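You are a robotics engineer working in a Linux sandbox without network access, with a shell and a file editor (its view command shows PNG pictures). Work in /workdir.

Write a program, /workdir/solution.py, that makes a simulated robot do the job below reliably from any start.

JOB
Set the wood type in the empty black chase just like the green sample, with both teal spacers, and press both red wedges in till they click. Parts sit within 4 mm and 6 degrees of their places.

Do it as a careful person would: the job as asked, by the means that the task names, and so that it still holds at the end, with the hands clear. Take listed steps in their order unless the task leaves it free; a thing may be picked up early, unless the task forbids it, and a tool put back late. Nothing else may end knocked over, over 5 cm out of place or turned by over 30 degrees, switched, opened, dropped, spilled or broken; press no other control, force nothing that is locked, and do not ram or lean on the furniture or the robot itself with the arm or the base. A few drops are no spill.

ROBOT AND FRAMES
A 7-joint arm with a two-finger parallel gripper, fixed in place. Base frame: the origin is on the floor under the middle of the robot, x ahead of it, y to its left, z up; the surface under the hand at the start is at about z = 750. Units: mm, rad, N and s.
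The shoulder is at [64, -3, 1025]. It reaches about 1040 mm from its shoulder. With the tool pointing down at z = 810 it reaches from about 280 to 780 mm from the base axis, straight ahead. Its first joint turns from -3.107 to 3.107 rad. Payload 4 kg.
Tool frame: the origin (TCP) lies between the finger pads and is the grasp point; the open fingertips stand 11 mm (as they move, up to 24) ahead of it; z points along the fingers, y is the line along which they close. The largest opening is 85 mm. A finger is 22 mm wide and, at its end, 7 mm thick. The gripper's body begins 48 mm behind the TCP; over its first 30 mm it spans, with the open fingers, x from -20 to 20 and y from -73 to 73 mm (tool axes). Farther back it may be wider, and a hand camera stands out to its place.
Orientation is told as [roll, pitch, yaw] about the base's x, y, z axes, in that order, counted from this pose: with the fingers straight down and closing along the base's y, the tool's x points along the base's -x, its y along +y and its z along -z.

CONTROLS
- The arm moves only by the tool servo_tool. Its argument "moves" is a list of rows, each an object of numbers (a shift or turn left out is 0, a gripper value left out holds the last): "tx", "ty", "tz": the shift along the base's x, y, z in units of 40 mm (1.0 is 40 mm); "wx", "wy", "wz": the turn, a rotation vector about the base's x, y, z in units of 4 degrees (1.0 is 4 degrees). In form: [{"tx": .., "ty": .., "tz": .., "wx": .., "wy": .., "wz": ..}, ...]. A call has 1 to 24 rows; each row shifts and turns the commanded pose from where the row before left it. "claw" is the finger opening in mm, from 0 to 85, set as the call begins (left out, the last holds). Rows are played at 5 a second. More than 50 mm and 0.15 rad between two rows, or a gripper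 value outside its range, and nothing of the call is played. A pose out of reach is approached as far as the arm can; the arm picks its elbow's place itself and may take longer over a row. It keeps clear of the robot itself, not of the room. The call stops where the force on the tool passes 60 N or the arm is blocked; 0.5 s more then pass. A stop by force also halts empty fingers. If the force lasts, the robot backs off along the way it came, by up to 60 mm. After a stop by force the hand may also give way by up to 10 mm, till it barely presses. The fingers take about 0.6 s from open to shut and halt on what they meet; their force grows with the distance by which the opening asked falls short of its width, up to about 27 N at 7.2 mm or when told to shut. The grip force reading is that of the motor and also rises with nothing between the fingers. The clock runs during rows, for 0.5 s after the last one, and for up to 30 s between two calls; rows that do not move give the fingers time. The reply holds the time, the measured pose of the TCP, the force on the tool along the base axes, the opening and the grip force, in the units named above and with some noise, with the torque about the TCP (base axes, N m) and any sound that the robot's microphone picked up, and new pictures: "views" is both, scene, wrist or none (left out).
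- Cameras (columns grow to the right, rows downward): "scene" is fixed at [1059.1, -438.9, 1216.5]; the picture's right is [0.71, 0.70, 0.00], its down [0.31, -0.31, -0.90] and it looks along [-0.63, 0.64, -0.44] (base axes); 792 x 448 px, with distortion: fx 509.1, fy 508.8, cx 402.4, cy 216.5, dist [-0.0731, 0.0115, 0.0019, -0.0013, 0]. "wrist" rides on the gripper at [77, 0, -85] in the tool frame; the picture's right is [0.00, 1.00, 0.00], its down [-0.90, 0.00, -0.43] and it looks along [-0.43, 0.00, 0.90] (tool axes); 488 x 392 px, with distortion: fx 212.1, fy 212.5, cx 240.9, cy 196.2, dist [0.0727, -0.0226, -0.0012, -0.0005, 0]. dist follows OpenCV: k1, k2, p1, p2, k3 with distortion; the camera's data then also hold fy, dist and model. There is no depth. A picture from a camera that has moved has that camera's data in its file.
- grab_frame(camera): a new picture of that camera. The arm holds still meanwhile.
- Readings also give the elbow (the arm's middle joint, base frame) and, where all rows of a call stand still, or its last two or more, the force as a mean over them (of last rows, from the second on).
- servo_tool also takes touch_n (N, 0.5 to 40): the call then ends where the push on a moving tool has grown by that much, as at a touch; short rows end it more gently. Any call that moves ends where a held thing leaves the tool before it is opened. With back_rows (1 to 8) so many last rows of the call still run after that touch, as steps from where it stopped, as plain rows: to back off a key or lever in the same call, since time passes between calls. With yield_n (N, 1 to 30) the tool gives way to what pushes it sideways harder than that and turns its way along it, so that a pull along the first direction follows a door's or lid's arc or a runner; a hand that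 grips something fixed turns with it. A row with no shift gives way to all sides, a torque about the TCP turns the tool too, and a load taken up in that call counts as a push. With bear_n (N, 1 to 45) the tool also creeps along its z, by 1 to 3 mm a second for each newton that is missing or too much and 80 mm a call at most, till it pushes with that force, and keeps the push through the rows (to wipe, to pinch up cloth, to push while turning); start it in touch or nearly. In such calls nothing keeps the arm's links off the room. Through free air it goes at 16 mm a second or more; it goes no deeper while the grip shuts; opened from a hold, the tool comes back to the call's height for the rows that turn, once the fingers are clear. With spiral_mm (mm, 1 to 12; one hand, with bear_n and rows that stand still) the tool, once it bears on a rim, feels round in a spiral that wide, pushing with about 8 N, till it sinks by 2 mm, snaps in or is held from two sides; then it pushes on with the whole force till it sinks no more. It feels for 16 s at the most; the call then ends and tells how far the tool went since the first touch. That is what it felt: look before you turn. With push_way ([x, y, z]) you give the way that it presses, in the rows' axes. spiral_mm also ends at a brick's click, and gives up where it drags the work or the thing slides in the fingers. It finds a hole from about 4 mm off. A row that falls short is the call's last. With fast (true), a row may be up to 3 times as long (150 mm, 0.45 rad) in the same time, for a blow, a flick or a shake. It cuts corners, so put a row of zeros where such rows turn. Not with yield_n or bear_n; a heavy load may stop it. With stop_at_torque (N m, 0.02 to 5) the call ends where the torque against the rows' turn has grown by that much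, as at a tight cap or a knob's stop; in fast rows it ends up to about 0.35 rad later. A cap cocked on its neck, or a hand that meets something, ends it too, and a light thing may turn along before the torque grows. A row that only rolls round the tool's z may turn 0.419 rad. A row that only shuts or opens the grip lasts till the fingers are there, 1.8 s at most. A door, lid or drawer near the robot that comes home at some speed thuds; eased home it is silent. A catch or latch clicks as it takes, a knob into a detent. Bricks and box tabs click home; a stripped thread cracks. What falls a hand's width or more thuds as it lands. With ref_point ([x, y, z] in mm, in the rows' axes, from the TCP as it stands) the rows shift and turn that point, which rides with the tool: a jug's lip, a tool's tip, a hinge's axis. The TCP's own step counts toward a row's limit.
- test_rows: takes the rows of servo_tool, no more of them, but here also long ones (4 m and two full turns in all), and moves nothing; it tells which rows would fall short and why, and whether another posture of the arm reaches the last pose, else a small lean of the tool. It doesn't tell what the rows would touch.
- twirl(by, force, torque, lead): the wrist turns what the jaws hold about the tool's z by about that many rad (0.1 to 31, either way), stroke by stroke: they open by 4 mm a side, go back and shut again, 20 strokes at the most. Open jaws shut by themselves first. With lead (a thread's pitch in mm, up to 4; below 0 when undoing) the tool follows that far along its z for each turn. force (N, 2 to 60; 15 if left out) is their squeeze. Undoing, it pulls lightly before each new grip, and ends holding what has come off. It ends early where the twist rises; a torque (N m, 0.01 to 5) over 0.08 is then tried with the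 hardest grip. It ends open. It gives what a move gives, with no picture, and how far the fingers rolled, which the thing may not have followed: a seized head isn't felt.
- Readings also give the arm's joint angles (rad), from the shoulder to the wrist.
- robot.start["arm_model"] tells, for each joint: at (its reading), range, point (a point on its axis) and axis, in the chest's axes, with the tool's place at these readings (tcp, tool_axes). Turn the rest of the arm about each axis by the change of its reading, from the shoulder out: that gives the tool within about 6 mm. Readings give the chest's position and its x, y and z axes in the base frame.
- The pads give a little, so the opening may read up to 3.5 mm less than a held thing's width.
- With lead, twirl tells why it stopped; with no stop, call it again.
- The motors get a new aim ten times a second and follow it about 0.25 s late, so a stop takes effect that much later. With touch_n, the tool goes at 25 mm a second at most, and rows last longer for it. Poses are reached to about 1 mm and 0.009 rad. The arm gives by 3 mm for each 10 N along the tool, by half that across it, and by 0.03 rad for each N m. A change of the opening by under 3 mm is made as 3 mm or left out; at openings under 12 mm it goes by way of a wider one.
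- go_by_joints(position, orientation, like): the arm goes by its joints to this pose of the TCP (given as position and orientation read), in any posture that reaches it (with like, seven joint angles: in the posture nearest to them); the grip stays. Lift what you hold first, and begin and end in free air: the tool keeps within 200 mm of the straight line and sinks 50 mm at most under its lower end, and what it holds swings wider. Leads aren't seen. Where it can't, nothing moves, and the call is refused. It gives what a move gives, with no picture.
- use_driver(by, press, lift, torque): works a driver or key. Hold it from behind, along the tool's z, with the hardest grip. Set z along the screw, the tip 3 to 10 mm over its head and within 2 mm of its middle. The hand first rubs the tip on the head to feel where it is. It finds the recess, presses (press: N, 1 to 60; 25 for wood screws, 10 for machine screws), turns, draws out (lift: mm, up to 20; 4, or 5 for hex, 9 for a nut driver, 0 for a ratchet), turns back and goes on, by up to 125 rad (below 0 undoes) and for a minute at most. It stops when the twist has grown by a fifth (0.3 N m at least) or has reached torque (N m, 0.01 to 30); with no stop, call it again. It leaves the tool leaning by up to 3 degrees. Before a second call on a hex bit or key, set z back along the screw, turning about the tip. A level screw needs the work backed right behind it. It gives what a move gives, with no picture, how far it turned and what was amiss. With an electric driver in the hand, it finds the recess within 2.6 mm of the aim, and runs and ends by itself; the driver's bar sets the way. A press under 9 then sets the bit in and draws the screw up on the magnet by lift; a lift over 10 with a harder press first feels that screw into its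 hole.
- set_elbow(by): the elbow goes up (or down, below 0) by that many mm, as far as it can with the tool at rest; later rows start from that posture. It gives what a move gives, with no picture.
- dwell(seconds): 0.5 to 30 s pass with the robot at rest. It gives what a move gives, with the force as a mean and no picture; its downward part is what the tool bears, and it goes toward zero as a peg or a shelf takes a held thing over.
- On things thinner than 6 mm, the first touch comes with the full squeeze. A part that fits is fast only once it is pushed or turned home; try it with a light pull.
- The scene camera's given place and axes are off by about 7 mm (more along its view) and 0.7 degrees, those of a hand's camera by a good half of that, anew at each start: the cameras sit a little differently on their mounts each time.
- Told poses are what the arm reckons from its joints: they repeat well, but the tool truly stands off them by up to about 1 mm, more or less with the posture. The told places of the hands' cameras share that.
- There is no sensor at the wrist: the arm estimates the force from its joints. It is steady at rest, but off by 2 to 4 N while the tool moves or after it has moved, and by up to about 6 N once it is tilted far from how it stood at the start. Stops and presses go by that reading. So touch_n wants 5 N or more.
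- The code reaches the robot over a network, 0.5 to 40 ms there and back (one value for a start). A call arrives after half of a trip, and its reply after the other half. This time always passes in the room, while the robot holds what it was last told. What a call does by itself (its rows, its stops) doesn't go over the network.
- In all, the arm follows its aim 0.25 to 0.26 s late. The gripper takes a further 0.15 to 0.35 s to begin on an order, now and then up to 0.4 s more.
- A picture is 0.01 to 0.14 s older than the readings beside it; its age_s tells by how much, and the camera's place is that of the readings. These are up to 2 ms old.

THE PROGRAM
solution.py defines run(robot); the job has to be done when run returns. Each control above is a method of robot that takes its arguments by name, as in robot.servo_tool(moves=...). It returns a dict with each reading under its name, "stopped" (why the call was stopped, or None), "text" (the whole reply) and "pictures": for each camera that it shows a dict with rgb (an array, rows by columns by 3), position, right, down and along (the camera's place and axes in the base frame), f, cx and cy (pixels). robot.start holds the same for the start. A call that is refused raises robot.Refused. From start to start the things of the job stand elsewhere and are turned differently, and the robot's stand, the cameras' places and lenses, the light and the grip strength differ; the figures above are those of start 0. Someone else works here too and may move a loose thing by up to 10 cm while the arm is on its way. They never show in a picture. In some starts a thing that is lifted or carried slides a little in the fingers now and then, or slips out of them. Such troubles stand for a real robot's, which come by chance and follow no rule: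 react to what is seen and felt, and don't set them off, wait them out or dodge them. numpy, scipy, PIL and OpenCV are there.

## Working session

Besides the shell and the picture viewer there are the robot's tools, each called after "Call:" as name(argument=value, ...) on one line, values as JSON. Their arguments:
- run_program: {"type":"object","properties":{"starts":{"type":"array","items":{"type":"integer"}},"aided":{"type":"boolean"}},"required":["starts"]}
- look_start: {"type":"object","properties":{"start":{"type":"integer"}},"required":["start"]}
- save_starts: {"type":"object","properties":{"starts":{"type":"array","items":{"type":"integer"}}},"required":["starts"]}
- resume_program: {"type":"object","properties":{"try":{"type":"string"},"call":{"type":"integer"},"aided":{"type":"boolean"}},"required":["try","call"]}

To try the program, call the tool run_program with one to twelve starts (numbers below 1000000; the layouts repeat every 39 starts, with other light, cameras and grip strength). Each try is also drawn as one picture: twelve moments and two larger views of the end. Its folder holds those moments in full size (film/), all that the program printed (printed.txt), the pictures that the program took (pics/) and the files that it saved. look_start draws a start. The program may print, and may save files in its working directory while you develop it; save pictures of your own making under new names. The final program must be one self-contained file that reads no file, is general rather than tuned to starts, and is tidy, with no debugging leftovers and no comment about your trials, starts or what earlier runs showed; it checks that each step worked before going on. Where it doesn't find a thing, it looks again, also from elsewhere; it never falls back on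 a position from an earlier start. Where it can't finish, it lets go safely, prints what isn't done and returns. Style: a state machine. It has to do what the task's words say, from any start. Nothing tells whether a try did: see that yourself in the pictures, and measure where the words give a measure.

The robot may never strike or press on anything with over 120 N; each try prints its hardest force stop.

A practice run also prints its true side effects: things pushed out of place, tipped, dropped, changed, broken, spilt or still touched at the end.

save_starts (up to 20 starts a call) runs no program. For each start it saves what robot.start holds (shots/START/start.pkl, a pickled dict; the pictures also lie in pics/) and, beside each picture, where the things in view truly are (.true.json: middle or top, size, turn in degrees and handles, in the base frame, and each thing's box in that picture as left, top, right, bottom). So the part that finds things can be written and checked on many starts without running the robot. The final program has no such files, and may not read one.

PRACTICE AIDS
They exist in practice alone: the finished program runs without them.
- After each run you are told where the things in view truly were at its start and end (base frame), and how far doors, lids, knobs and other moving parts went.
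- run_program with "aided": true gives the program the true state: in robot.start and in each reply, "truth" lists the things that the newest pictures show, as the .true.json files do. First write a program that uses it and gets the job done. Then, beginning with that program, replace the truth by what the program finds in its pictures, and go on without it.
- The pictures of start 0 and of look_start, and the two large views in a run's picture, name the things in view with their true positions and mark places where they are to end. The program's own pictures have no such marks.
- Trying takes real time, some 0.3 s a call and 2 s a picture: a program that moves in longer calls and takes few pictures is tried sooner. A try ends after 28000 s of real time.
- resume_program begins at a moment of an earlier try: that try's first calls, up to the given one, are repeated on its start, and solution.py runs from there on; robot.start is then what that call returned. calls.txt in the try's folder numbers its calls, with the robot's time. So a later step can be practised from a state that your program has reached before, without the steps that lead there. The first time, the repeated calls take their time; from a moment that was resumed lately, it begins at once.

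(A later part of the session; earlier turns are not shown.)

```bash
cd /workdir; cat src/g_plan.py src/h_eyes.py
```

```text
# ---------------------------------------------------------------- planning

HOVER = 36.0                # a held part's foot stays this high above the table on its way
GRIP_DEPTHS = {"stick": 5.5, "wedge": 8.0, "block": 8.5}
DROPS = {"stick": 10.6, "wedge": 9.0}       # how far a part may slide down to the bed by itself
PLAY = 2.5                  # how far a part may lie off its planned place in the jaws

# hold: the tool's pose in the part's frame; pick: the same before the jaws square the part up.
Grasp = namedtuple("Grasp", "cost hold pick width")
Plan = namedtuple("Plan", "cost grasp opening target final")


def grip_frames(shape, up):
    """Yield the jaws' axis, their width and a tool frame at the middle of the part's foot."""
    foot = shape.middle - up * shape.size / 2
    for axis in np.flatnonzero((up == 0) & (shape.size < 60)):
        for closing in (np.eye(3)[axis], -np.eye(3)[axis]):
            axes = np.array([np.cross(up, closing), closing, -up]).T
            yield axis, shape.size[axis], frame(foot, axes)


def plain_grasps(part, sways):
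    """Yield grasps from above, leaning about the jaws' axis and, by the sways, across it."""
    up = up_axis(part.pose)
    height = np.abs(up) @ part.shape.size
    depth = min(GRIP_DEPTHS.get(part.kind, 11.5), height - 3)
    for axis, width, foot in grip_frames(part.shape, up):
        length = np.abs(foot[:3, 0]) @ part.shape.size
        best, offsets = (8, (8, 0, -8, 30, -30, 70, -70)) if length > 100 else (0, span(7.5, 1.5))
        back = shift(z=-fingertip(width))
        for share, lean, offset in product((1, 0.68), span(0.45, 0.09), offsets):
            tips = foot @ shift(offset, 0, share * depth - height - 11 * abs(np.sin(lean)))
            tips = tips @ spin(y=lean)
            cost = (3 * abs(lean) + 6 * (1 - share)
                    + 0.5 * abs(offset - best - 8 * np.sin(lean)) / length ** 0.7)
            for sway in sways:
                yield axis, Grasp(cost + 8 * abs(sway), tips @ back, tips @ spin(x=sway) @ back, width)


def flip_grasps(part):
    """Yield grasps that lean half way to another face, with the axis that is up after the flip."""
    up = up_axis(part.pose)
    for _, width, foot in grip_frames(part.shape, up):
        length, height = np.abs(foot[:3, [0, 2]].T) @ part.shape.size
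        for side, lean in product((1, -1), (0.87, 0.785, 0.7)):
            next_up = side * foot[:3, 0]
            if part.flips(next_up) < part.flips(up):
                along = np.clip(length / 2 - 16, 2 + 11 * np.cos(lean) - length / 2, 8)
                high = np.clip(height - 14, 2 + 11 * np.sin(lean), height / 2 + 8)
                hold = (foot @ shift(side * along, 0, -high) @ spin(y=-side * lean)
                        @ shift(z=-fingertip(width)))
                yield next_up, Grasp(0.0, hold, hold, width)


class Planner:
    """Chooses grasps and resting places that the arm can reach and the hand has room for."""

    def __init__(self, arm, things):
        self.arm, self.things = arm, things
        self.corners = np.zeros((0, 2))     # of the area that the job's things have covered
        self.fence = None                   # that area's sides
        self.spots = None                   # bare places within it

    def extend(self, part):
        self.corners = np.vstack([self.corners, part.shape.outline(part.pose)[:, :2]])
        hull = ConvexHull(self.corners)
        self.corners, self.fence = self.corners[hull.vertices], hull.equations

    def outside(self, points):
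        """How far the points lie outside the job's area, where other things may stand tall."""
        return (points[..., :2] @ self.fence[:, :2].T + self.fence[:, 2]).max(-1)

    def others(self, part):
        return [thing for thing in self.things if thing is not part and thing.pose is not None]

    def transit(self):
        """The empty hand's height on its way."""
        return max([TABLE + 105] + [thing.top + 45 for thing in self.others(None)])

    def clearance(self, part, target):
        """The height at which a held part's foot passes over all that lies near its way."""
        way = cKDTree(np.linspace(part.middle, carry(target, part.shape.middle), 50)[:, :2])
        tops = [thing.top + 7 for thing in self.others(part)
                if way.query(carry(thing.pose, thing.shape.points)[:, :2])[0].min()
                < part.shape.radius + 20]
        return max([TABLE + HOVER] + tops) + 8 * (part.kind == "stick")

    def headroom(self, tool, gaps, part, margin):
        """How far the hand could sink before it nears the table or a thing other than the part."""
        points, heights = map(np.concatenate, zip(*(hand_points(round(gap)) for gap in gaps)))
        points = carry(tool, points)
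        heights = np.maximum(heights, (self.outside(points) - 25).clip(0, 85))
        room = (points[:, 2] - TABLE - heights).min()
        for thing in self.others(part):
            near = points[points[:, 2] < thing.top + 25]
            near = near[norm(near[:, :2] - thing.middle[:2], axis=1) < thing.shape.radius + 5]
            if len(near):
                local = carry(inv(thing.pose), near)
                for solid in thing.shape.bulk:
                    enter, leave = solid.crossing(local, thing.pose[2, :3], margin)
                    room = min(room, -leave[enter < leave].max(initial=-np.inf))
        return room

    def strain(self, tool):
        return max(self.arm.strain(tool), self.arm.strain(shift(z=HOVER) @ tool))

    def opening(self, part, grasp):
        """The widest opening with which the jaws get round the part, if any."""
        tool, opening = part.pose @ grasp.pick, None
        for spare, margin in ((5, 1.0), (7, 1.5), (11, 2.0), (16, 2.5)):
            if self.headroom(tool, (grasp.width + spare, grasp.width), part, margin) < 0:
                break
            opening = grasp.width + spare
        return opening

    def drop(self, part, grasp, target, plays=(0,)):
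        """How high above the target the part has to be let go for the hand to stay clear."""
        gaps = grasp.width, grasp.width + 7
        return max(0, *(-self.headroom(target @ shift(play) @ grasp.hold, gaps, part, 1.0)
                        for play in plays))

    def best(self, part, options, final, greatest_drop):
        """The cheapest workable plan among (cost, grasp, target)s."""
        best, openings = None, {}
        for cost, grasp, target in sorted(options, key=lambda option: option[0]):
            if best and best.cost < cost + 0.01:
                break
            if id(grasp) not in openings:
                strain = self.strain(part.pose @ grasp.pick)
                openings[id(grasp)] = strain, strain <= 1 and self.opening(part, grasp)
            first, opening = openings[id(grasp)]
            if not opening or (second := self.strain(target @ grasp.hold)) > 1:
                continue
            drop = self.drop(part, grasp, target, (-PLAY, PLAY) if final else (0,))
            cost += (0.5 * (first + second) + 0.03 * (grasp.width + 16 - opening)
                     + 0.15 * max(0, drop - greatest_drop + 2))
            if drop <= greatest_drop and (not best or cost < best.cost):
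                best = Plan(cost, grasp, opening, target, final)
        return best

    def direct(self, part, goal):
        """A plan that takes an upright part straight to its goal."""
        across = 0 if part.kind == "wedge" else 1
        options = [(grasp.cost, grasp, target) for axis, grasp in plain_grasps(part, [0])
                   for target in part.alike(goal) if axis == across and grasp.cost < 3]
        return self.best(part, options, True, DROPS.get(part.kind, 3.5))

    def places(self, part, up):
        """Yield (cost, pose) for free places where the part may lie with that axis up."""
        rest = resting(part.shape, up)
        taken = cKDTree(np.vstack([carry(thing.pose, thing.shape.points)[:, :2]
                                   for thing in self.others(part)]))
        room = np.minimum(taken.query(self.spots)[0], 20 - self.outside(self.spots))
        radius = norm(self.spots - self.arm.shoulder[:2], axis=1)
        cost = (np.abs(radius - 520) / 150 + norm(self.spots - part.middle[:2], axis=1) / 600
                - np.minimum(room, 110) / 30)
        for _ in range(4):
            spot, least = self.spots[cost.argmin()], cost.min()
            cost[norm(self.spots - spot, axis=1) < 50] = np.inf
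            for yaw in np.arange(24) * np.pi / 12:
                pose = shift(*spot, TABLE) @ spin(z=yaw) @ rest
                outline = carry(pose, part.shape.points)[:, :2]
                if taken.query(outline)[0].min() > 18 and self.outside(outline).max() < 5:
                    yield least, pose

    def strike(self, point):
        """Give up the spots round a point."""
        self.spots = self.spots[norm(self.spots - point[:2], axis=1) > 45]

    def flip(self, part):
        """A plan that turns a part onto another face."""
        return self.best(part, [(cost, grasp, target) for up, grasp in flip_grasps(part)
                                for cost, target in self.places(part, up)], False, 0.5)

    def put_down(self, part, grasp):
        """A plan that takes the part, as it lies in the jaws, to a free place on the table."""
        plans = [Plan(cost + self.strain(target @ grasp.hold) + self.drop(part, grasp, target),
                      grasp, None, target, False)
                 for cost, target in self.places(part, up_axis(part.pose))]
        return min(plans, key=lambda plan: plan.cost, default=None)

    def restage(self, part, goal):
        """A plan that moves a part to a place from which the next step can be taken."""
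        places, start = list(self.places(part, up_axis(part.pose))), part.pose
        grasps = sorted((grasp for _, grasp in plain_grasps(part, span(0.36, 0.12))),
                        key=lambda grasp: grasp.cost)
        grasps = list(islice((grasp for grasp in grasps if self.strain(start @ grasp.pick) <= 1
                              and self.opening(part, grasp)), 60))
        plan = None
        for _ in range(12):
            plan = self.best(part, [(cost + grasp.cost, grasp, target) for grasp in grasps
                                    for cost, target in places], False, 0.5) or plan
            if plan is None:
                break
            part.pose = plan.target
            onward = self.next_step(part, goal)
            part.pose = start
            if onward:
                break
            places = [place for place in places if place[1] is not plan.target]
        return plan

    def next_step(self, part, goal):
        return self.flip(part) if part.flips(up_axis(part.pose)) else self.direct(part, goal)
# ---------------------------------------------------------------- looking

# How far a pose may be off: three shifts and three turns.
ON_TABLE = [4, 4, 1.5, 0.03, 0.03, 0.1]
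NEARBY = [7, 7, 3, 0.1, 0.1, 0.15]
ANYHOW = [14, 14, 10, 0.6, 0.6, 0.4]
IN_CHASE = [3, 3, 0.5, 0.02, 0.01, 0.07]
FLAT = [3, 3, 0.15, 0.001, 0.001, 0.05]
IN_JAWS = [1, 1, 0.7, 0.01, 0.02, 0.01]

# Azimuth in degrees and distance from the shoulder of the camera's stops, for two rounds.
SURVEYS = ([(azimuth, 700) for azimuth in range(-10, 81, 18)]
           + [(azimuth, 480) for azimuth in range(86, 0, -28)],
           [(azimuth, 590) for azimuth in range(-30, 111, 20)]
           + [(azimuth, 430) for azimuth in range(100, -13, -28)]
           + [(azimuth, 780) for azimuth in range(-18, 91, 18)])


class Eyes:
    """Takes pictures with the hand camera and keeps the things' poses up to date."""

    def __init__(self, arm, planner, chase):
        self.arm, self.planner, self.chase = arm, planner, chase
        self.things = planner.things
        self.mount = np.eye(4)

    def snap(self):
        view = View(self.arm.picture(), self.arm.gap + 5 * self.arm.holding, self.mount)
        dbg_snap(self, view)  #DBG
        return view

    def visit(self, tool):
        self.arm.travel(tool, self.planner.transit(), claw=85.0)
        self.arm.lift_elbow()
        return self.snap()

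    def survey(self, stops):
        views = []
        for azimuth, radius in stops:
            way = turn([0, 0, np.radians(azimuth)])[:, 0]
            eye = np.r_[(self.arm.shoulder + radius * way)[:2], TABLE + 285]
            tool = self.arm.compose(eye, 0.4 * np.cross(way, UP), 0)
            views.append(self.visit(tool @ frame(-CAMERA[:3, 3])))
        return views

    def look(self, point, height=190, aside=(0, 0), roll=None):
        """A picture of a point, with the camera that high above the table and so far aside."""
        eye = np.r_[point[:2] + aside, TABLE + height]
        now = self.arm.decompose(self.arm.pose)[2]
        rolls = span(2.1, 0.7) if roll is None else [roll]
        options = []
        for outward, across, roll in product(span(0.6, 0.2), span(0.4, 0.2), rolls):
            lean = turn([0, 0, self.arm.azimuth(eye)]) @ [across, -outward, 0]
            tool = self.arm.compose(eye, lean, roll) @ frame(-CAMERA[:3, 3])
            x, y, z = carry(inv(tool @ CAMERA), point)
            off = np.hypot(x, y + 0.25 * z) / max(z, 1)
            options.append((4 * off ** 2 + 0.5 * norm(lean) + 0.15 * abs(roll - now), tool))
        for _, tool in sorted(options, key=lambda option: option[0]):
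            if self.arm.strain(tool) < 0.7 and self.planner.headroom(tool, [85], None, 5.0) > 20:
                return self.visit(tool)
        if height > 400:
            raise Trouble("there is no place to look from")
        return self.look(point - 25 * unit(point - self.arm.shoulder), height + 30, aside)

    def circle(self, point):
        """Pictures of a point from above and from three sides."""
        ways = self.arm.azimuth(point) + np.radians([-60, 180, 60])
        return [self.look(point, 220)] + [self.look(point, 190, 100 * turn(way * UP)[:2, 0])
                                          for way in ways]

    def blockers(self, thing, pose):
        middle = carry(pose, thing.shape.middle)
        return [other.body for other in self.planner.others(thing)
                if norm(other.middle - middle) < 25 + other.shape.radius + thing.shape.radius]

    def spot(self, views, wanted, least=0.42, ups=None):
        """Search the pictures for things on the table, and return those that are found."""
        kinds = {(thing.kind, tuple(up)) for thing in wanted for up in ups or [thing.up]}
        seen = [sighting for view in views for kind, up in sorted(kinds) for sighting in sightings(
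            view, kind, resting(SHAPES[kind], np.array(up)), TABLE, view.eye,
            min(290, round(1.2 * (view.eye[2] - TABLE))), ON_TABLE)]
        found = []
        for worth, kind, pose in sorted(seen, key=lambda sighting: -sighting[0]):
            middle = carry(pose, SHAPES[kind].middle)
            there = [thing for thing in self.things
                     if thing.pose is not None and thing.covers(middle, 6)]
            for thing in there or wanted:
                if worth > least and thing.kind == kind and thing in wanted and thing not in found:
                    if there or thing.pose is None or not self.has_twin(thing):
                        dbg('spot', kind, worth, middle, None if thing.pose is None else norm(middle - thing.middle))  #DBG
                        self.put(thing, levelled(thing.shape, pose, TABLE))
                        found.append(thing)
                        break
        return found

    def has_twin(self, thing):
        return sum(other.kind == thing.kind and other.seat is None for other in self.things) > 1

    def put(self, thing, pose):
        """Note a thing's pose; what is set in the chase goes with the chase."""
        if thing.spacer and up_axis(pose)[2] < 0:
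            pose = about_middle(thing.shape, pose, np.eye(3)[0])
        thing.pose, thing.up = pose, up_axis(pose)
        if thing.kind != "sample":
            self.planner.extend(thing)
        for other in self.things:
            if thing is self.chase and other.seat is not None:
                other.pose = pose @ other.seat

    def measure(self, thing, pose, views, doubt, floor, tries=3000):
        """A fit near the pose expected, flat on the floor unless the pictures speak against it."""
        shape, blockers = thing.shape, self.blockers(thing, pose)
        free = search(shape, pose, views, doubt, blockers, tries=tries)
        flat = fit(shape, levelled(shape, free.pose, floor), views, FLAT, blockers, (4, 3, 2, 1.5, 1.2))
        found = flat if flat.support > free.support - 0.07 else free
        worst = min(support(view, shape, found.pose, blockers) for view in views)
        colour = max(likeness(view, shape, found.pose, blockers) for view in views)
        dbg('measure', thing.kind, len(views), 'flat' if found is flat else 'FREE', 'sup', flat.support, free.support, found.count, 'worst', worst, 'col', colour, 'd', dbg_diff(pose, found.pose))  #DBG
        return found if found.support > 0.58 and worst > 0.45 and colour > 0.55 else None

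    def over_chase(self, thing, margin):
        return self.chase.covers(np.r_[thing.middle[:2], TABLE + BED], margin)

    def floor(self, thing):
        return TABLE + BED * self.over_chase(thing, 0)

    def confirm(self, thing, views, doubt=NEARBY, tries=3000):
        found = self.measure(thing, thing.pose, views, doubt, self.floor(thing), tries)
        if found:
            self.put(thing, found.pose)
        return bool(found)

    def settle_ends(self, part, views):
        """Decide between the part's pose and the turned one that looks much like it."""
        turned = about_middle(part.shape, part.pose, np.eye(3)[0 if part.kind == "wedge" else 2])
        fits = [self.measure(part, pose, views, [2, 2, 1, 0.03, 0.03, 0.04], self.floor(part), 500)
                for pose in (part.pose, turned)]
        dbg('ends', part.kind, [f and (round(float(f.support), 3), f.count) for f in fits])  #DBG
        if any(fits):
            self.put(part, max(filter(None, fits), key=lambda found: found.support).pose)

    def chase_in(self, views):
        """Whether these pictures show the chase about where it was; its pose is noted."""
        blockers = [thing.body for thing in self.planner.others(self.chase)]
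        start = levelled(self.chase.shape, self.chase.pose, TABLE)
        for far, turned, tries in ((2, 0.01, 300), (9, 0.07, 4000)):
            found = search(self.chase.shape, start, views, [far, far, 0.7, 0.003, 0.003, turned],
                           blockers, tries=tries)
            dbg('chase', found.support, found.count, dbg_diff(self.chase.pose, found.pose))  #DBG
            if found.support > 0.55 and found.count > 40:
                self.put(self.chase, found.pose)
                return True
        return False

    def in_hand(self, part, view):
        """The held part's pose: about as it was gripped, unless the picture shows it has slid."""
        axes = frame(part.middle, view.tool[:3, :3])
        lever = max(1, part.shape.radius / 35)
        doubt = np.array(IN_JAWS) / [1, 1, 1, 1, lever, 1]
        rivals = []
        for sink, along, pitch in product((0, 3, 6, 10), (0, -2.5, 2.5), (0, -0.12, 0.12)):
            slide = shift(z=-sink) @ axes @ twist([along, 0, 0, 0, pitch / lever, 0]) @ inv(axes)
            found = fit(part.shape, slide @ part.pose, [view], doubt, reaches=(3.5, 2, 1.5, 1.2),
                        axes=axes)
            slide = untwist(inv(axes) @ found.pose @ inv(part.pose) @ axes)
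            cost = 0.015 * norm(slide[:3]) + 0.8 * lever * abs(slide[4])
            rivals.append((found.support + silhouette(view, part.shape, found.pose) / 2 - cost, found))
        found = max(rivals, key=lambda rival: rival[0])[1]
        dbg('in_hand', part.kind, found.support, silhouette(view, part.shape, found.pose), found.count, untwist(inv(axes) @ found.pose @ inv(part.pose) @ axes) * [1, 1, 1, 57.3, 57.3, 57.3])  #DBG
        return found.pose if found.support > 0.5 else None

    def hunt(self, part, views, centre):
        """Search round a point for a part that may lie on any face, tilted or on top of others."""
        last, part.pose = part.pose, None
        found = self.spot(views, [part], 0.3, part.faces)
        if not found:
            part.pose = last
        return self.confirm(part, views, ANYHOW, 30000)

    def read_row(self, sample, views):
        """The kinds of type in the sample from left to right, or None if they cannot be read."""
        places = {}
        for kind in [*GLYPHS, "block"]:
            shape = SHAPES[kind]
            poses = sample.pose @ twist(grid(span(END - 8, 0.7), BACK - DEPTH / 2 + span(2, 1),
                                             [BED], [0], [0], [0]))
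            top = np.flatnonzero(shape.points[:, 2] == shape.points[:, 2].max())[::2]
            scores = sum(edge_score(view, shape, poses, top) for view in views)
            ranked = [poses[index] for index in np.argsort(-scores)[:400:4]]
            pose = next((pose for pose in ranked
                         if max(likeness(view, shape, pose) for view in views) > 0.8), None)
            if pose is None:
                return None
            places[kind] = (inv(sample.pose) @ pose)[0, 3]
        row = sorted(places, key=places.get)
        dbg('row', {k: round(v, 1) for k, v in places.items()})  #DBG
        gaps = [places[b] - places[a] - (SHAPES[a].size[0] + SHAPES[b].size[0]) / 2
                for a, b in zip(row, row[1:])]
        return row if np.abs(gaps).max() < 5 else None

    def bare(self, views, spots):
        """Those of the spots round which the pictures show nothing but the table."""
        votes = np.zeros(len(spots))
        ring = grid(span(24, 4), span(24, 4), [0])
        points = np.insert(spots, 2, TABLE, axis=1)[:, None] + ring
        for view in views:
            pixels = view.project(points)
            seen = view.look_up(view.clear, pixels).all(1)
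            plain = paint(view.look_up(view.image, pixels), "table").mean(1) > 0.97
            votes += seen * np.where(plain, 1, -0.5)
        return spots[votes > 0]
```

```bash
cd /workdir; cat src/i_job.py; cat tmp/show.py tmp/common.py
```

```text
# ---------------------------------------------------------------- the job

TRIES = 20                  # searches and grasps that one part may take


class Job:
    """The state machine: each state does one step, checks it and returns the next state."""

    def __init__(self, robot):
        self.arm = Arm(robot)
        self.chase, self.sample = Thing("chase"), Thing("sample")
        self.parts = [Thing(kind) for kind in [*GLYPHS, "block", "stick", "wedge", "wedge"]]
        self.planner = Planner(self.arm, [self.chase, self.sample, *self.parts])
        self.eyes = Eyes(self.arm, self.planner, self.chase)
        self.row = None             # the type and the block, from left to right
        self.calibrated = False
        self.views = []
        self.part = self.plan = self.hold = None
        self.clicked = set()
        self.unsure = False         # whether what is in the chase needs another look
        self.surveys = self.troubles = self.fumbles = 0

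    def run(self):
        state = self.survey
        while state:
            dbg('==', state.__name__, self.part and self.part.kind)  #DBG
            try:
                state = state()
            except (Trouble, self.arm.robot.Refused) as trouble:
                print(f"{state.__name__}: {trouble}")
                dbg('TROUBLE', trouble)  #DBG
                self.troubles += 1
                if state == self.finish:
                    break
                state = self.recover if self.troubles < 40 else self.finish
        left = [f"set the {part.kind}" for part in self.loose()]
        left += ["press a wedge home"] * (2 - len(self.clicked))
        print("Not done: " + ", ".join(left) + "." if left else "Done.")

    def loose(self):
        return [part for part in self.parts if part.seat is None]

    # ---- getting to know the table

    def survey(self):
        self.surveys += 1
        if self.surveys > 7:
            return self.finish
        self.views = self.eyes.survey(SURVEYS[(self.surveys - 1) % 2])
        return self.take_stock if self.calibrated else self.calibrate

    def calibrate(self):
        """Find out from the chase how the camera sits on the hand."""
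        self.chase.pose = None
        if not self.eyes.spot(self.views, [self.chase], 0.35):
            return self.survey
        middle = self.chase.middle
        outward = unit((middle - self.arm.shoulder)[:2])
        views = [self.eyes.look(middle, 230, turn([0, 0, way])[:2, :2] @ outward * 70, roll)
                 for way, roll in ((0, -2), (2.5, -1.2), (0, 0), (np.pi, 0), (-2.5, 1.2), (0, 2))]
        pose = calibrate(self.chase.shape, levelled(self.chase.shape, self.chase.pose, TABLE),
                         views, self.eyes.mount)
        if pose is None:
            return self.survey
        dbg('mount', untwist(self.eyes.mount) * [1, 1, 1, 57.3, 57.3, 57.3], untwist(pose) * [1, 1, 1, 57.3, 57.3, 57.3])  #DBG
        self.eyes.put(self.chase, pose)
        self.calibrated = True
        return self.take_stock

    def take_stock(self):
        if self.sample.pose is None:
            self.eyes.spot(self.views, [self.sample], 0.25)
        if self.sample.pose is None:
            return self.survey
        self.eyes.spot(self.views, self.loose())
        if any(part.pose is None for part in self.parts):
            return self.survey
        if not self.row:
            spots = grid(*(np.arange(low, high, 15.0) for low, high in zip(
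                self.planner.corners.min(0), self.planner.corners.max(0))))
            self.planner.spots = self.eyes.bare(self.views, spots[self.planner.outside(spots) < -15])
        return self.choose if self.row else self.read_sample

    def read_sample(self):
        """Read the order of the type from the sample, and give each part its goal."""
        inward = unit((self.arm.shoulder - self.sample.middle)[:2])
        views = [self.eyes.look(self.sample.middle, 250, inward * 30)]
        found = search(self.sample.shape, self.sample.pose, views, [8, 8, 1, 0.005, 0.005, 0.05])
        self.eyes.put(self.sample, found.pose)
        kinds = self.eyes.read_row(self.sample, views)
        if not kinds:
            self.sample.pose = None
            return self.survey
        parts = {part.kind: part for part in self.parts}
        self.row, edge = [parts[kind] for kind in kinds], -END
        for part in self.row:
            part.goal = shift(edge + 0.12 + part.shape.size[0] / 2, BACK - DEPTH / 2, BED)
            edge += 0.12 + part.shape.size[0]
        parts["stick"].goal = shift(0, BACK - DEPTH - 0.2 - SHAPES["stick"].size[1] / 2, BED)
        for wedge, x in zip(self.parts[-2:], POCKETS):
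            wedge.goal = shift(x, FRONT + 0.9 + wedge.shape.size[1] / 2, BED)
        self.parts = self.row + self.parts[-3:]
        return self.choose

    # ---- finding one part

    def choose(self):
        """Take the parts in their order, but first clear the chase of any that lie astray in it."""
        loose = self.loose()
        astray = [part for part in loose if self.eyes.over_chase(part, 8)]
        if self.unsure and not astray:
            return self.review
        if not loose:
            return self.press
        self.part = astray[-1] if astray else loose[0]
        return self.locate

    def locate(self):
        part = self.part
        self.views = [self.eyes.look(part.middle, 170 + part.top - TABLE)]
        if not self.eyes.confirm(part, self.views) or tilt(part.pose) > 0.15:
            return self.seek
        self.eyes.spot(self.views, [other for other in self.loose() if other is not part], 0.55)
        if part.kind == "wedge":
            self.views += [self.eyes.look(part.middle, 150, part.pose[:2, 0] * side)
                           for side in (-90, 90)]
            if not self.eyes.confirm(part, self.views):
                return self.seek
        return self.plan_step

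    def seek(self):
        """The part does not lie as expected: look round that place, then all over the table."""
        part = self.part
        part.tries += 1
        if part.tries > TRIES:
            return self.finish
        centre = part.middle
        self.views = self.eyes.circle(centre)
        if not self.eyes.hunt(part, self.views, centre):
            return self.survey
        return self.seek if norm((part.middle - centre)[:2]) > 60 else self.plan_step

    def plan_step(self):
        part = self.part
        part.tries += 1
        if part.tries > TRIES:
            return self.finish
        if part.kind in ("wedge", "S"):
            self.eyes.settle_ends(part, self.views)
        goal, due = self.chase.pose @ part.goal, part is self.loose()[0]
        if due and self.misfit(part, part.pose)[0] < 8 and self.seated([part], self.views):
            return self.choose
        self.plan = due and self.planner.next_step(part, goal) or self.planner.restage(part, goal)
        if not self.plan:
            raise Trouble(f"there is no way to take the {part.kind}")
        dbg('plan', self.plan.cost, self.plan.final, self.plan.opening, untwist(self.plan.grasp.pick @ DOWN) * [1, 1, 1, 57.3, 57.3, 57.3], untwist(self.plan.target) * [1, 1, 1, 57.3, 57.3, 57.3])  #DBG
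        return self.approach

    # ---- moving it

    def approach(self):
        """Bring the open jaws over the part, and see that it is still there."""
        part = self.part
        tool = part.pose @ self.plan.grasp.pick
        self.arm.travel(self.arm.raised(tool, self.clear_of(part, tool)), self.planner.transit(),
                        claw=float(self.plan.opening))
        self.arm.lift_elbow()
        views = self.views + [self.eyes.snap()]
        return self.grip if self.eyes.confirm(part, views, [2, 2, 2, 0.05, 0.05, 0.05]) else self.seek

    def clear_of(self, part, tool):
        """The height of the TCP at which fingers that were at this pose are well above the part."""
        return max(tool[2, 3] + 45, part.top + 45)

    def grip(self):
        part, grasp = self.part, self.plan.grasp
        tool = part.pose @ grasp.pick
        near = shift(*14 * part.pose[:3, :3] @ up_axis(part.pose)) @ tool
        self.arm.move(shift(z=10) @ near)
        touched = self.arm.feel(near, tool) if tilt(part.pose) > 0.15 else self.arm.feel(tool)
        if touched and self.arm.pose[2, 3] > tool[2, 3] + 1.5:
            raise Trouble(f"the fingers met something beside the {part.kind}")
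        self.arm.set_gap(0)
        dbg('grip', self.arm.gap, dbg_diff(tool, self.arm.pose), self.arm.force)  #DBG
        if abs(self.arm.gap - grasp.width + 0.5) > 1.8 + 0.02 * grasp.width:
            raise Trouble(f"the jaws did not get the {part.kind}")
        self.hold, self.fumbles = grasp.hold, 0
        return self.carry

    def held(self):
        self.part.pose = self.arm.pose @ inv(self.hold)
        return self.part.pose

    def over(self, pose, height):
        """The tool's pose with the held part over a pose, and its foot at that height."""
        return shift(z=height - self.part.shape.outline(pose)[:, 2].min()) @ pose @ self.hold

    def target(self):
        """Where the held part is to be set down."""
        if not self.plan.final:
            return self.plan.target
        return min(self.part.alike(self.chase.pose @ self.part.goal),
                   key=lambda pose: norm(pose[:3, :3] - self.plan.target[:3, :3]))

    def carry(self):
        part, start, target = self.part, self.held(), self.target()
        clearance = self.planner.clearance(part, target)
        height = max(self.over(pose, clearance)[2, 3] for pose in (start, target))
        self.arm.rise(height)
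        if self.arm.stopped:
            raise Trouble(f"the {part.kind} did not come up ({self.arm.stopped})")
        dbg_drop(self, self.arm.raised(self.over(target, TABLE + HOVER), height))  #DBG
        self.arm.travel(self.arm.raised(self.over(target, TABLE + HOVER), 0), height, step=25.0)
        return self.inspect

    def inspect(self):
        """See how the part lies in the jaws, and where the chase is under it."""
        part, view = self.part, self.eyes.snap()
        self.held()
        dbg_hold(self)  #DBG
        pose = self.eyes.in_hand(part, view)
        if pose is not None:
            part.pose, self.hold = pose, inv(pose) @ self.arm.pose
        if not self.plan.final:
            return self.set_down
        if pose is None:
            raise Trouble(f"the {part.kind} is not seen in the jaws")
        if not self.eyes.chase_in([view]):
            raise Trouble("the chase is not where it was")
        return self.insert

    def set_down(self):
        part, target = self.part, self.target()
        self.arm.feel(shift(z=-1) @ target @ self.hold, step=3.0)
        dbg('set_down', dbg_diff(target, self.held()), self.arm.stopped, self.arm.force)  #DBG
        if part.shape.outline(self.held())[:, 2].min() > TABLE + 8 and self.fumbles < 3:
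            self.planner.strike(part.middle)
            raise Trouble(f"the {part.kind} did not get down to the table")
        self.release()
        self.eyes.put(part, levelled(part.shape, part.pose, TABLE))
        return self.choose

    def release(self):
        self.held()
        self.hold = None
        self.arm.set_gap(self.arm.gap + 7)
        self.arm.rise(self.clear_of(self.part, self.arm.pose))

    # ---- setting it

    def way_in(self, drop):
        """The part's poses on its way in, as offsets from its goal along the chase's axes.

        Type goes down a little off its neighbour and the back wall, and slides up to both. The
        stick and the wedges have little room lengthwise: they go in with one end first.
        """
        part, rim = self.part, RIM - BED
        if part not in self.row:
            half = part.shape.size[0] / 2
            dip, aside, wall = (5, -1.8, END) if part.kind == "stick" else (3, 0, POCKET_HALF)
            way = [(2.5, -3.5, HOVER - BED - 2), (2.5, -3.5, rim + dip + 1.5),
                   (2.5, aside, rim + dip + 1.5), (2.5, aside, rim + 0.8),
                   (half - wall + 0.2, aside, rim + 0.8)]
            return ([shift(*step) @ spin(y=-dip / half) for step in way]
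                    + [shift((half - wall) / 2, aside, drop), shift(0, 0, drop)])
        before = self.row[self.row.index(part) - 1]
        aside = 2.5 if part is self.row[0] else 2.5 + max(0, before.seat[0, 3] - before.goal[0, 3])
        way = [shift(aside, -2.5, HOVER - BED)]
        if part is self.row[-1]:
            way += [shift(x, -2.5, rim + 2.5) for x in (aside, 0)]
            aside = 0.7
        return way + [shift(aside, -2.5, drop), shift(0, 0, drop)]

    def insert(self):
        part, target = self.part, self.target()
        drop = self.planner.drop(part, self.plan.grasp._replace(hold=self.hold), target)
        dbg('drop', drop)  #DBG
        if drop > DROPS.get(part.kind, 3.5) + 1.5 or self.arm.strain(target @ self.hold) > 1.2:
            raise Trouble(f"the {part.kind} lies badly in the jaws")
        goal = self.chase.pose @ part.goal
        first, *way = [goal @ step @ inv(goal) @ target @ self.hold
                       for step in self.way_in(max(drop, 1.0))]
        self.arm.move(first)
        for tool in way:
            touched = self.arm.feel(tool, step=3.0)
            dbg('leg', dbg_diff(target, self.held()), dbg_diff(tool, self.arm.pose)[:3], self.arm.stopped, self.arm.force)  #DBG
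            if touched and self.arm.pose[2, 3] > max(tool[2, 3], way[-1][2, 3] + 2) + 1.5:
                raise Trouble(f"the {part.kind} met something on its way in")
        self.release()
        return self.verify

    def misfit(self, part, pose):
        """How far the part's farthest corner is from its place at this pose, and that seat."""
        goal = part.shape.outline(part.goal)
        return min(((norm(part.shape.outline(seat) - goal, axis=1).max(), seat)
                    for seat in part.alike(inv(self.chase.pose) @ pose)), key=lambda pair: pair[0])

    def seated(self, parts, views):
        """Those of the parts that the pictures show in their places; their seats are noted."""
        if not self.eyes.chase_in(views):
            return []
        good = []
        for part in parts:
            proud = part.kind == "wedge" and part not in self.clicked
            goal = self.chase.pose @ part.goal @ shift(z=proud)
            found = self.eyes.measure(part, goal, views, IN_CHASE, goal[2, 3])
            off, seat = self.misfit(part, found.pose) if found else (np.inf, None)
            dbg('seat', part.kind, off, seat is not None and dbg_diff(part.goal, seat))  #DBG
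            if off < 5.5:
                part.seat, part.pose = seat, self.chase.pose @ seat
                good.append(part)
        return good

    def verify(self):
        part = self.part
        part.pose = self.target()
        self.unsure |= part in (self.row[-1], self.parts[-1])
        return self.choose if self.seated([part], [self.eyes.snap()]) else self.seek

    def review(self):
        """Find the chase anew, and see that all that has been set is still in its place."""
        view = self.eyes.look(self.chase.middle, 220)
        if not self.eyes.chase_in([view]):
            if not self.eyes.spot([view, self.eyes.look(self.chase.middle, 320)], [self.chase], 0.3):
                raise Trouble("the chase is not to be seen")
            view = self.eyes.look(self.chase.middle, 220)
            if not self.eyes.chase_in([view]):
                raise Trouble("the chase is not seen well")
        doubtful = [part for part in self.parts if part.seat is not None]
        for way in (None, 0, 1):
            if doubtful:
                if way is not None:
                    view = self.eyes.look(doubtful[0].middle, 180, -50 * self.chase.pose[:2, way])
                good = self.seated(doubtful, [view])
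                doubtful = [part for part in doubtful if part not in good]
        if doubtful:
            for part in self.parts[self.parts.index(doubtful[0]):]:
                part.seat = None
        self.unsure = False
        return self.finish if self.clicked and doubtful else self.choose

    # ---- locking up

    def press(self):
        """Press a wedge with the shut fingers till it clicks."""
        wedges = [wedge for wedge in self.parts[-2:]
                  if wedge not in self.clicked and wedge.presses < 3]
        if not wedges:
            return self.finish
        wedge = wedges[0]
        wedge.presses += 1
        top = self.chase.pose @ wedge.goal @ shift(z=wedge.shape.size[2])
        tools = [top @ spin(z=yaw) @ DOWN @ spin(y=lean)
                 @ shift(z=-fingertip(0) - 11 * abs(np.sin(lean)))
                 for lean in span(0.27, 0.09) for yaw in (0, np.pi)]
        tool = min(tools, key=lambda tool: self.planner.strain(tool) + 4 * tilt(tool))
        self.arm.travel(shift(z=22) @ tool, self.planner.transit(), claw=0.0)
        self.arm.feel(shift(z=-1) @ tool)
        dbg('touch', dbg_diff(tool, self.arm.pose), self.arm.stopped, self.arm.force, self.arm.clicked)  #DBG
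        for _ in range(16):
            if self.arm.clicked or self.arm.force[2] > 42:
                break
            self.arm.call([np.r_[-2 * UP, 0, 0, 0]])
            dbg('press', dbg_diff(tool, self.arm.pose), self.arm.stopped, self.arm.force, self.arm.clicked)  #DBG
        if self.arm.clicked:
            self.clicked.add(wedge)
        self.arm.rise(self.planner.transit())
        if wedge not in self.clicked:
            raise Trouble("the wedge did not click")
        return self.review if len(self.clicked) == 2 else self.press

    # ---- when a step fails, and the end

    def recover(self):
        """Try once more with what the hand holds, then put it down; or look for what it lost."""
        part = self.part
        self.unsure = True
        self.arm.set_gap(self.arm.aim)
        if self.hold is not None:
            self.held()
            if self.arm.holding:
                self.fumbles += 1
                if self.fumbles > 1 or not self.plan.final:
                    grasp = self.plan.grasp._replace(hold=self.hold)
                    self.plan = self.planner.put_down(part, grasp) or self.plan
                return self.carry
            self.hold = None
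            self.eyes.put(part, levelled(part.shape, part.pose, TABLE))
        elif self.arm.holding:
            self.arm.set_gap(min(85, self.arm.gap + 7))
        self.arm.rise(self.planner.transit())
        if not self.row:
            return self.survey
        return self.seek if part in self.loose() else self.choose

    def finish(self):
        """Set down what the hand may hold, and draw the hand clear."""
        if self.hold is not None:
            self.arm.feel(self.over(self.held(), TABLE))
            self.release()
        self.arm.rise(self.planner.transit())


def run(robot):
    Job(robot).run()
exec(open('/workdir/tmp/common.py').read())
def states(d):
    S=[]
    with open(d+'/states.pkl','rb') as f:
        while True:
            try: S.append(pickle.load(f))
            except EOFError: break
    fs=sorted(glob.glob(d+'/pics/*wrist.png'),key=lambda f:int(os.path.basename(f).split('_')[0]))[1:]
    return S,fs
def getview(d,n):
    S,fs=states(d); s=S[n-1]
    return View(loadpic(fs[n-1]),s[2],s[3])
if __name__=='__main__':
    d=glob.glob('/workdir/runs/'+sys.argv[1])[0]; sc=float(sys.argv[2]); ov=int(sys.argv[3])
    S,fs=states(d); ims=[]
    for n in map(int,sys.argv[4:]):
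        v=getview(d,n); th=S[min(n,len(S)-1) if ov==2 else n-1][4]
        im=overlay(v,[(SHAPES[k],P) for k,P,_ in th if P is not None] if ov else [],sc if sc!=int(sc) else int(sc),mask=False)
        cv2.putText(im,str(n),(5,20),0,.7,(0,255,255),2); ims.append(im)
    tile(ims,min(len(ims),max(1,int(1990/(488*sc)))))
import glob,json,pickle,sys,os,time
for f in ('head','z_dbg','a_geom','b_model','c_view','d_things','e_arm','f_find','g_plan','h_eyes'): exec(open(f'/workdir/src/{f}.py').read())
np.set_printoptions(suppress=True,linewidth=200,precision=3)
def loadpic(f):
    p=json.load(open(f[:-4]+'.json')); p['rgb']=cv2.imread(f)[...,::-1].copy(); return p
def overlay(view,items,s=2,mask=True):
    im=cv2.resize(view.image[...,::-1].astype(np.uint8),None,fx=s,fy=s,interpolation=cv2.INTER_CUBIC)
    if mask:
        for c in cv2.findContours(view.clear,cv2.RETR_LIST,cv2.CHAIN_APPROX_NONE)[0]: cv2.polylines(im,[c*s],True,(255,0,255),1)
    for shape,pose in items:
        P=shape.edges(pose,view.eye); P=P[view.sees(P,items)]
        for u in view.project(P): cv2.circle(im,tuple(np.rint(((u+.5)*s-.5)*8).astype(int).tolist()),8,(0,255,0),-1,cv2.LINE_AA,3)
    return im
def tile(ims,nc,out='/workdir/tmp/a.png'):
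    ims=list(ims); H=max(i.shape[0] for i in ims);W=max(i.shape[1] for i in ims)
    ims=[np.pad(i,((0,H-i.shape[0]),(0,W-i.shape[1]),(0,0))) for i in ims]
    while len(ims)%nc: ims.append(np.zeros_like(ims[0]))
    cv2.imwrite(out,np.vstack([np.hstack(ims[i:i+nc]) for i in range(0,len(ims),nc)]))
sys.path.insert(0,'/workdir/tmp')
import lay
def truth(s):
    out=[]
    for t in lay.things(s%39):
        n=t['name']; c=np.array(t['centre'],float); P=shift(c[0],c[1],t['foot_top_z'][0])@spin(z=np.radians(t['yaw']))
        if n.startswith('letter'): out.append((n.split()[1].upper(),P))
        elif n.startswith('spacing'): out.append((n.split()[1],P))
        elif n=='red wedge': out.append(('wedge',P@shift(z=5.85)@spin(x=np.pi/2)@shift(z=-11.5)))
        elif n=='black chase': out.append(('chase',P))
    return out
```

```bash
cd /workdir; ls runs | tail -20; for s in 80 82 84 87; do echo == $s; grep -n -A12 "forced drop" runs/016_start$s/debug.txt | head -40; done; python tmp/show.py 016_start87 1 1 20 21 22 23
```

```text
012_start75
013_start41
013_start59
014_start41
015_start78
015_start79
015_start80
015_start81
015_start82
015_start83
015_start84
015_start85
015_start86
015_start87
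015_start88
015_start89
016_start80
016_start82
016_start84
016_start87
== 80
79:TROUBLE forced drop
80-== recover N
81-== seek N
82-snap 24 cpu 21.49
83-snap 25 cpu 21.52
84-snap 26 cpu 21.54
85-snap 27 cpu 21.56
86-spot N 0.75 [247.2 568.6 760.6] None
87-measure N 4 flat sup 0.93 0.93 1260 worst 0.85 col 1.00 d [0.1 0.8 0.2 0.0 -0.0 -0.1]
88-== plan_step N
89-plan 0.00 True 58.00 [0.0 0.0 34.0 0.0 0.0 0.0] [558.4 341.3 753.9 0.1 0.0 -63.2]
90-== approach N
91-snap 28 cpu 29.08
--
131:TROUBLE forced drop
132-== recover E
133-== seek E
134-snap 34 cpu 32.53
135-snap 35 cpu 32.55
136-snap 36 cpu 32.58
137-snap 37 cpu 32.61
138-spot E 0.51 [510.2 404.3 762.9] None
139-measure E 4 FREE sup 0.29 0.65 331 worst 0.43 col 1.00 d [10.8 6.8 1.5 3.6 -27.8 25.5]
140-== survey E
141-snap 38 cpu 40.27
142-snap 39 cpu 40.28
143-snap 40 cpu 40.30
== 82
54:TROUBLE forced drop
55-== recover S
56-== seek S
57-snap 20 cpu 20.14
58-snap 21 cpu 20.16
59-snap 22 cpu 20.19
60-snap 23 cpu 20.21
61-measure S 4 flat sup 0.33 0.29 803 worst 0.31 col 0.59 d [8.7 3.5 16.9 5.4 89.9 -5.4]
62-== survey S
63-snap 24 cpu 25.51
64-snap 25 cpu 25.52
65-snap 26 cpu 25.53
66-snap 27 cpu 25.54
== 84
53:TROUBLE forced drop
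54-== recover S
55-== seek S
56-snap 20 cpu 19.39
57-snap 21 cpu 19.41
58-snap 22 cpu 19.44
59-snap 23 cpu 19.47
60-spot S 0.36 [482.8 357.9 761.0] None
61-measure S 4 FREE sup 0.57 0.67 482 worst 0.59 col 0.76 d [3.4 1.9 21.9 1.5 7.0 -3.2]
62-== seek S
63-snap 24 cpu 25.22
64-snap 25 cpu 25.24
65-snap 26 cpu 25.26
== 87
54:TROUBLE forced drop
55-== recover S
56-== seek S
57-snap 20 cpu 19.61
58-snap 21 cpu 19.63
59-snap 22 cpu 19.65
60-snap 23 cpu 19.67
61-spot S 0.42 [323.7 218.1 761.5] None
62-measure S 4 flat sup 0.36 0.41 513 worst 0.00 col 1.00 d [-0.5 0.5 0.0 -0.0 0.0 3.4]
63-== survey S
64-snap 24 cpu 25.77
65-snap 25 cpu 25.78
66-snap 26 cpu 25.79
```

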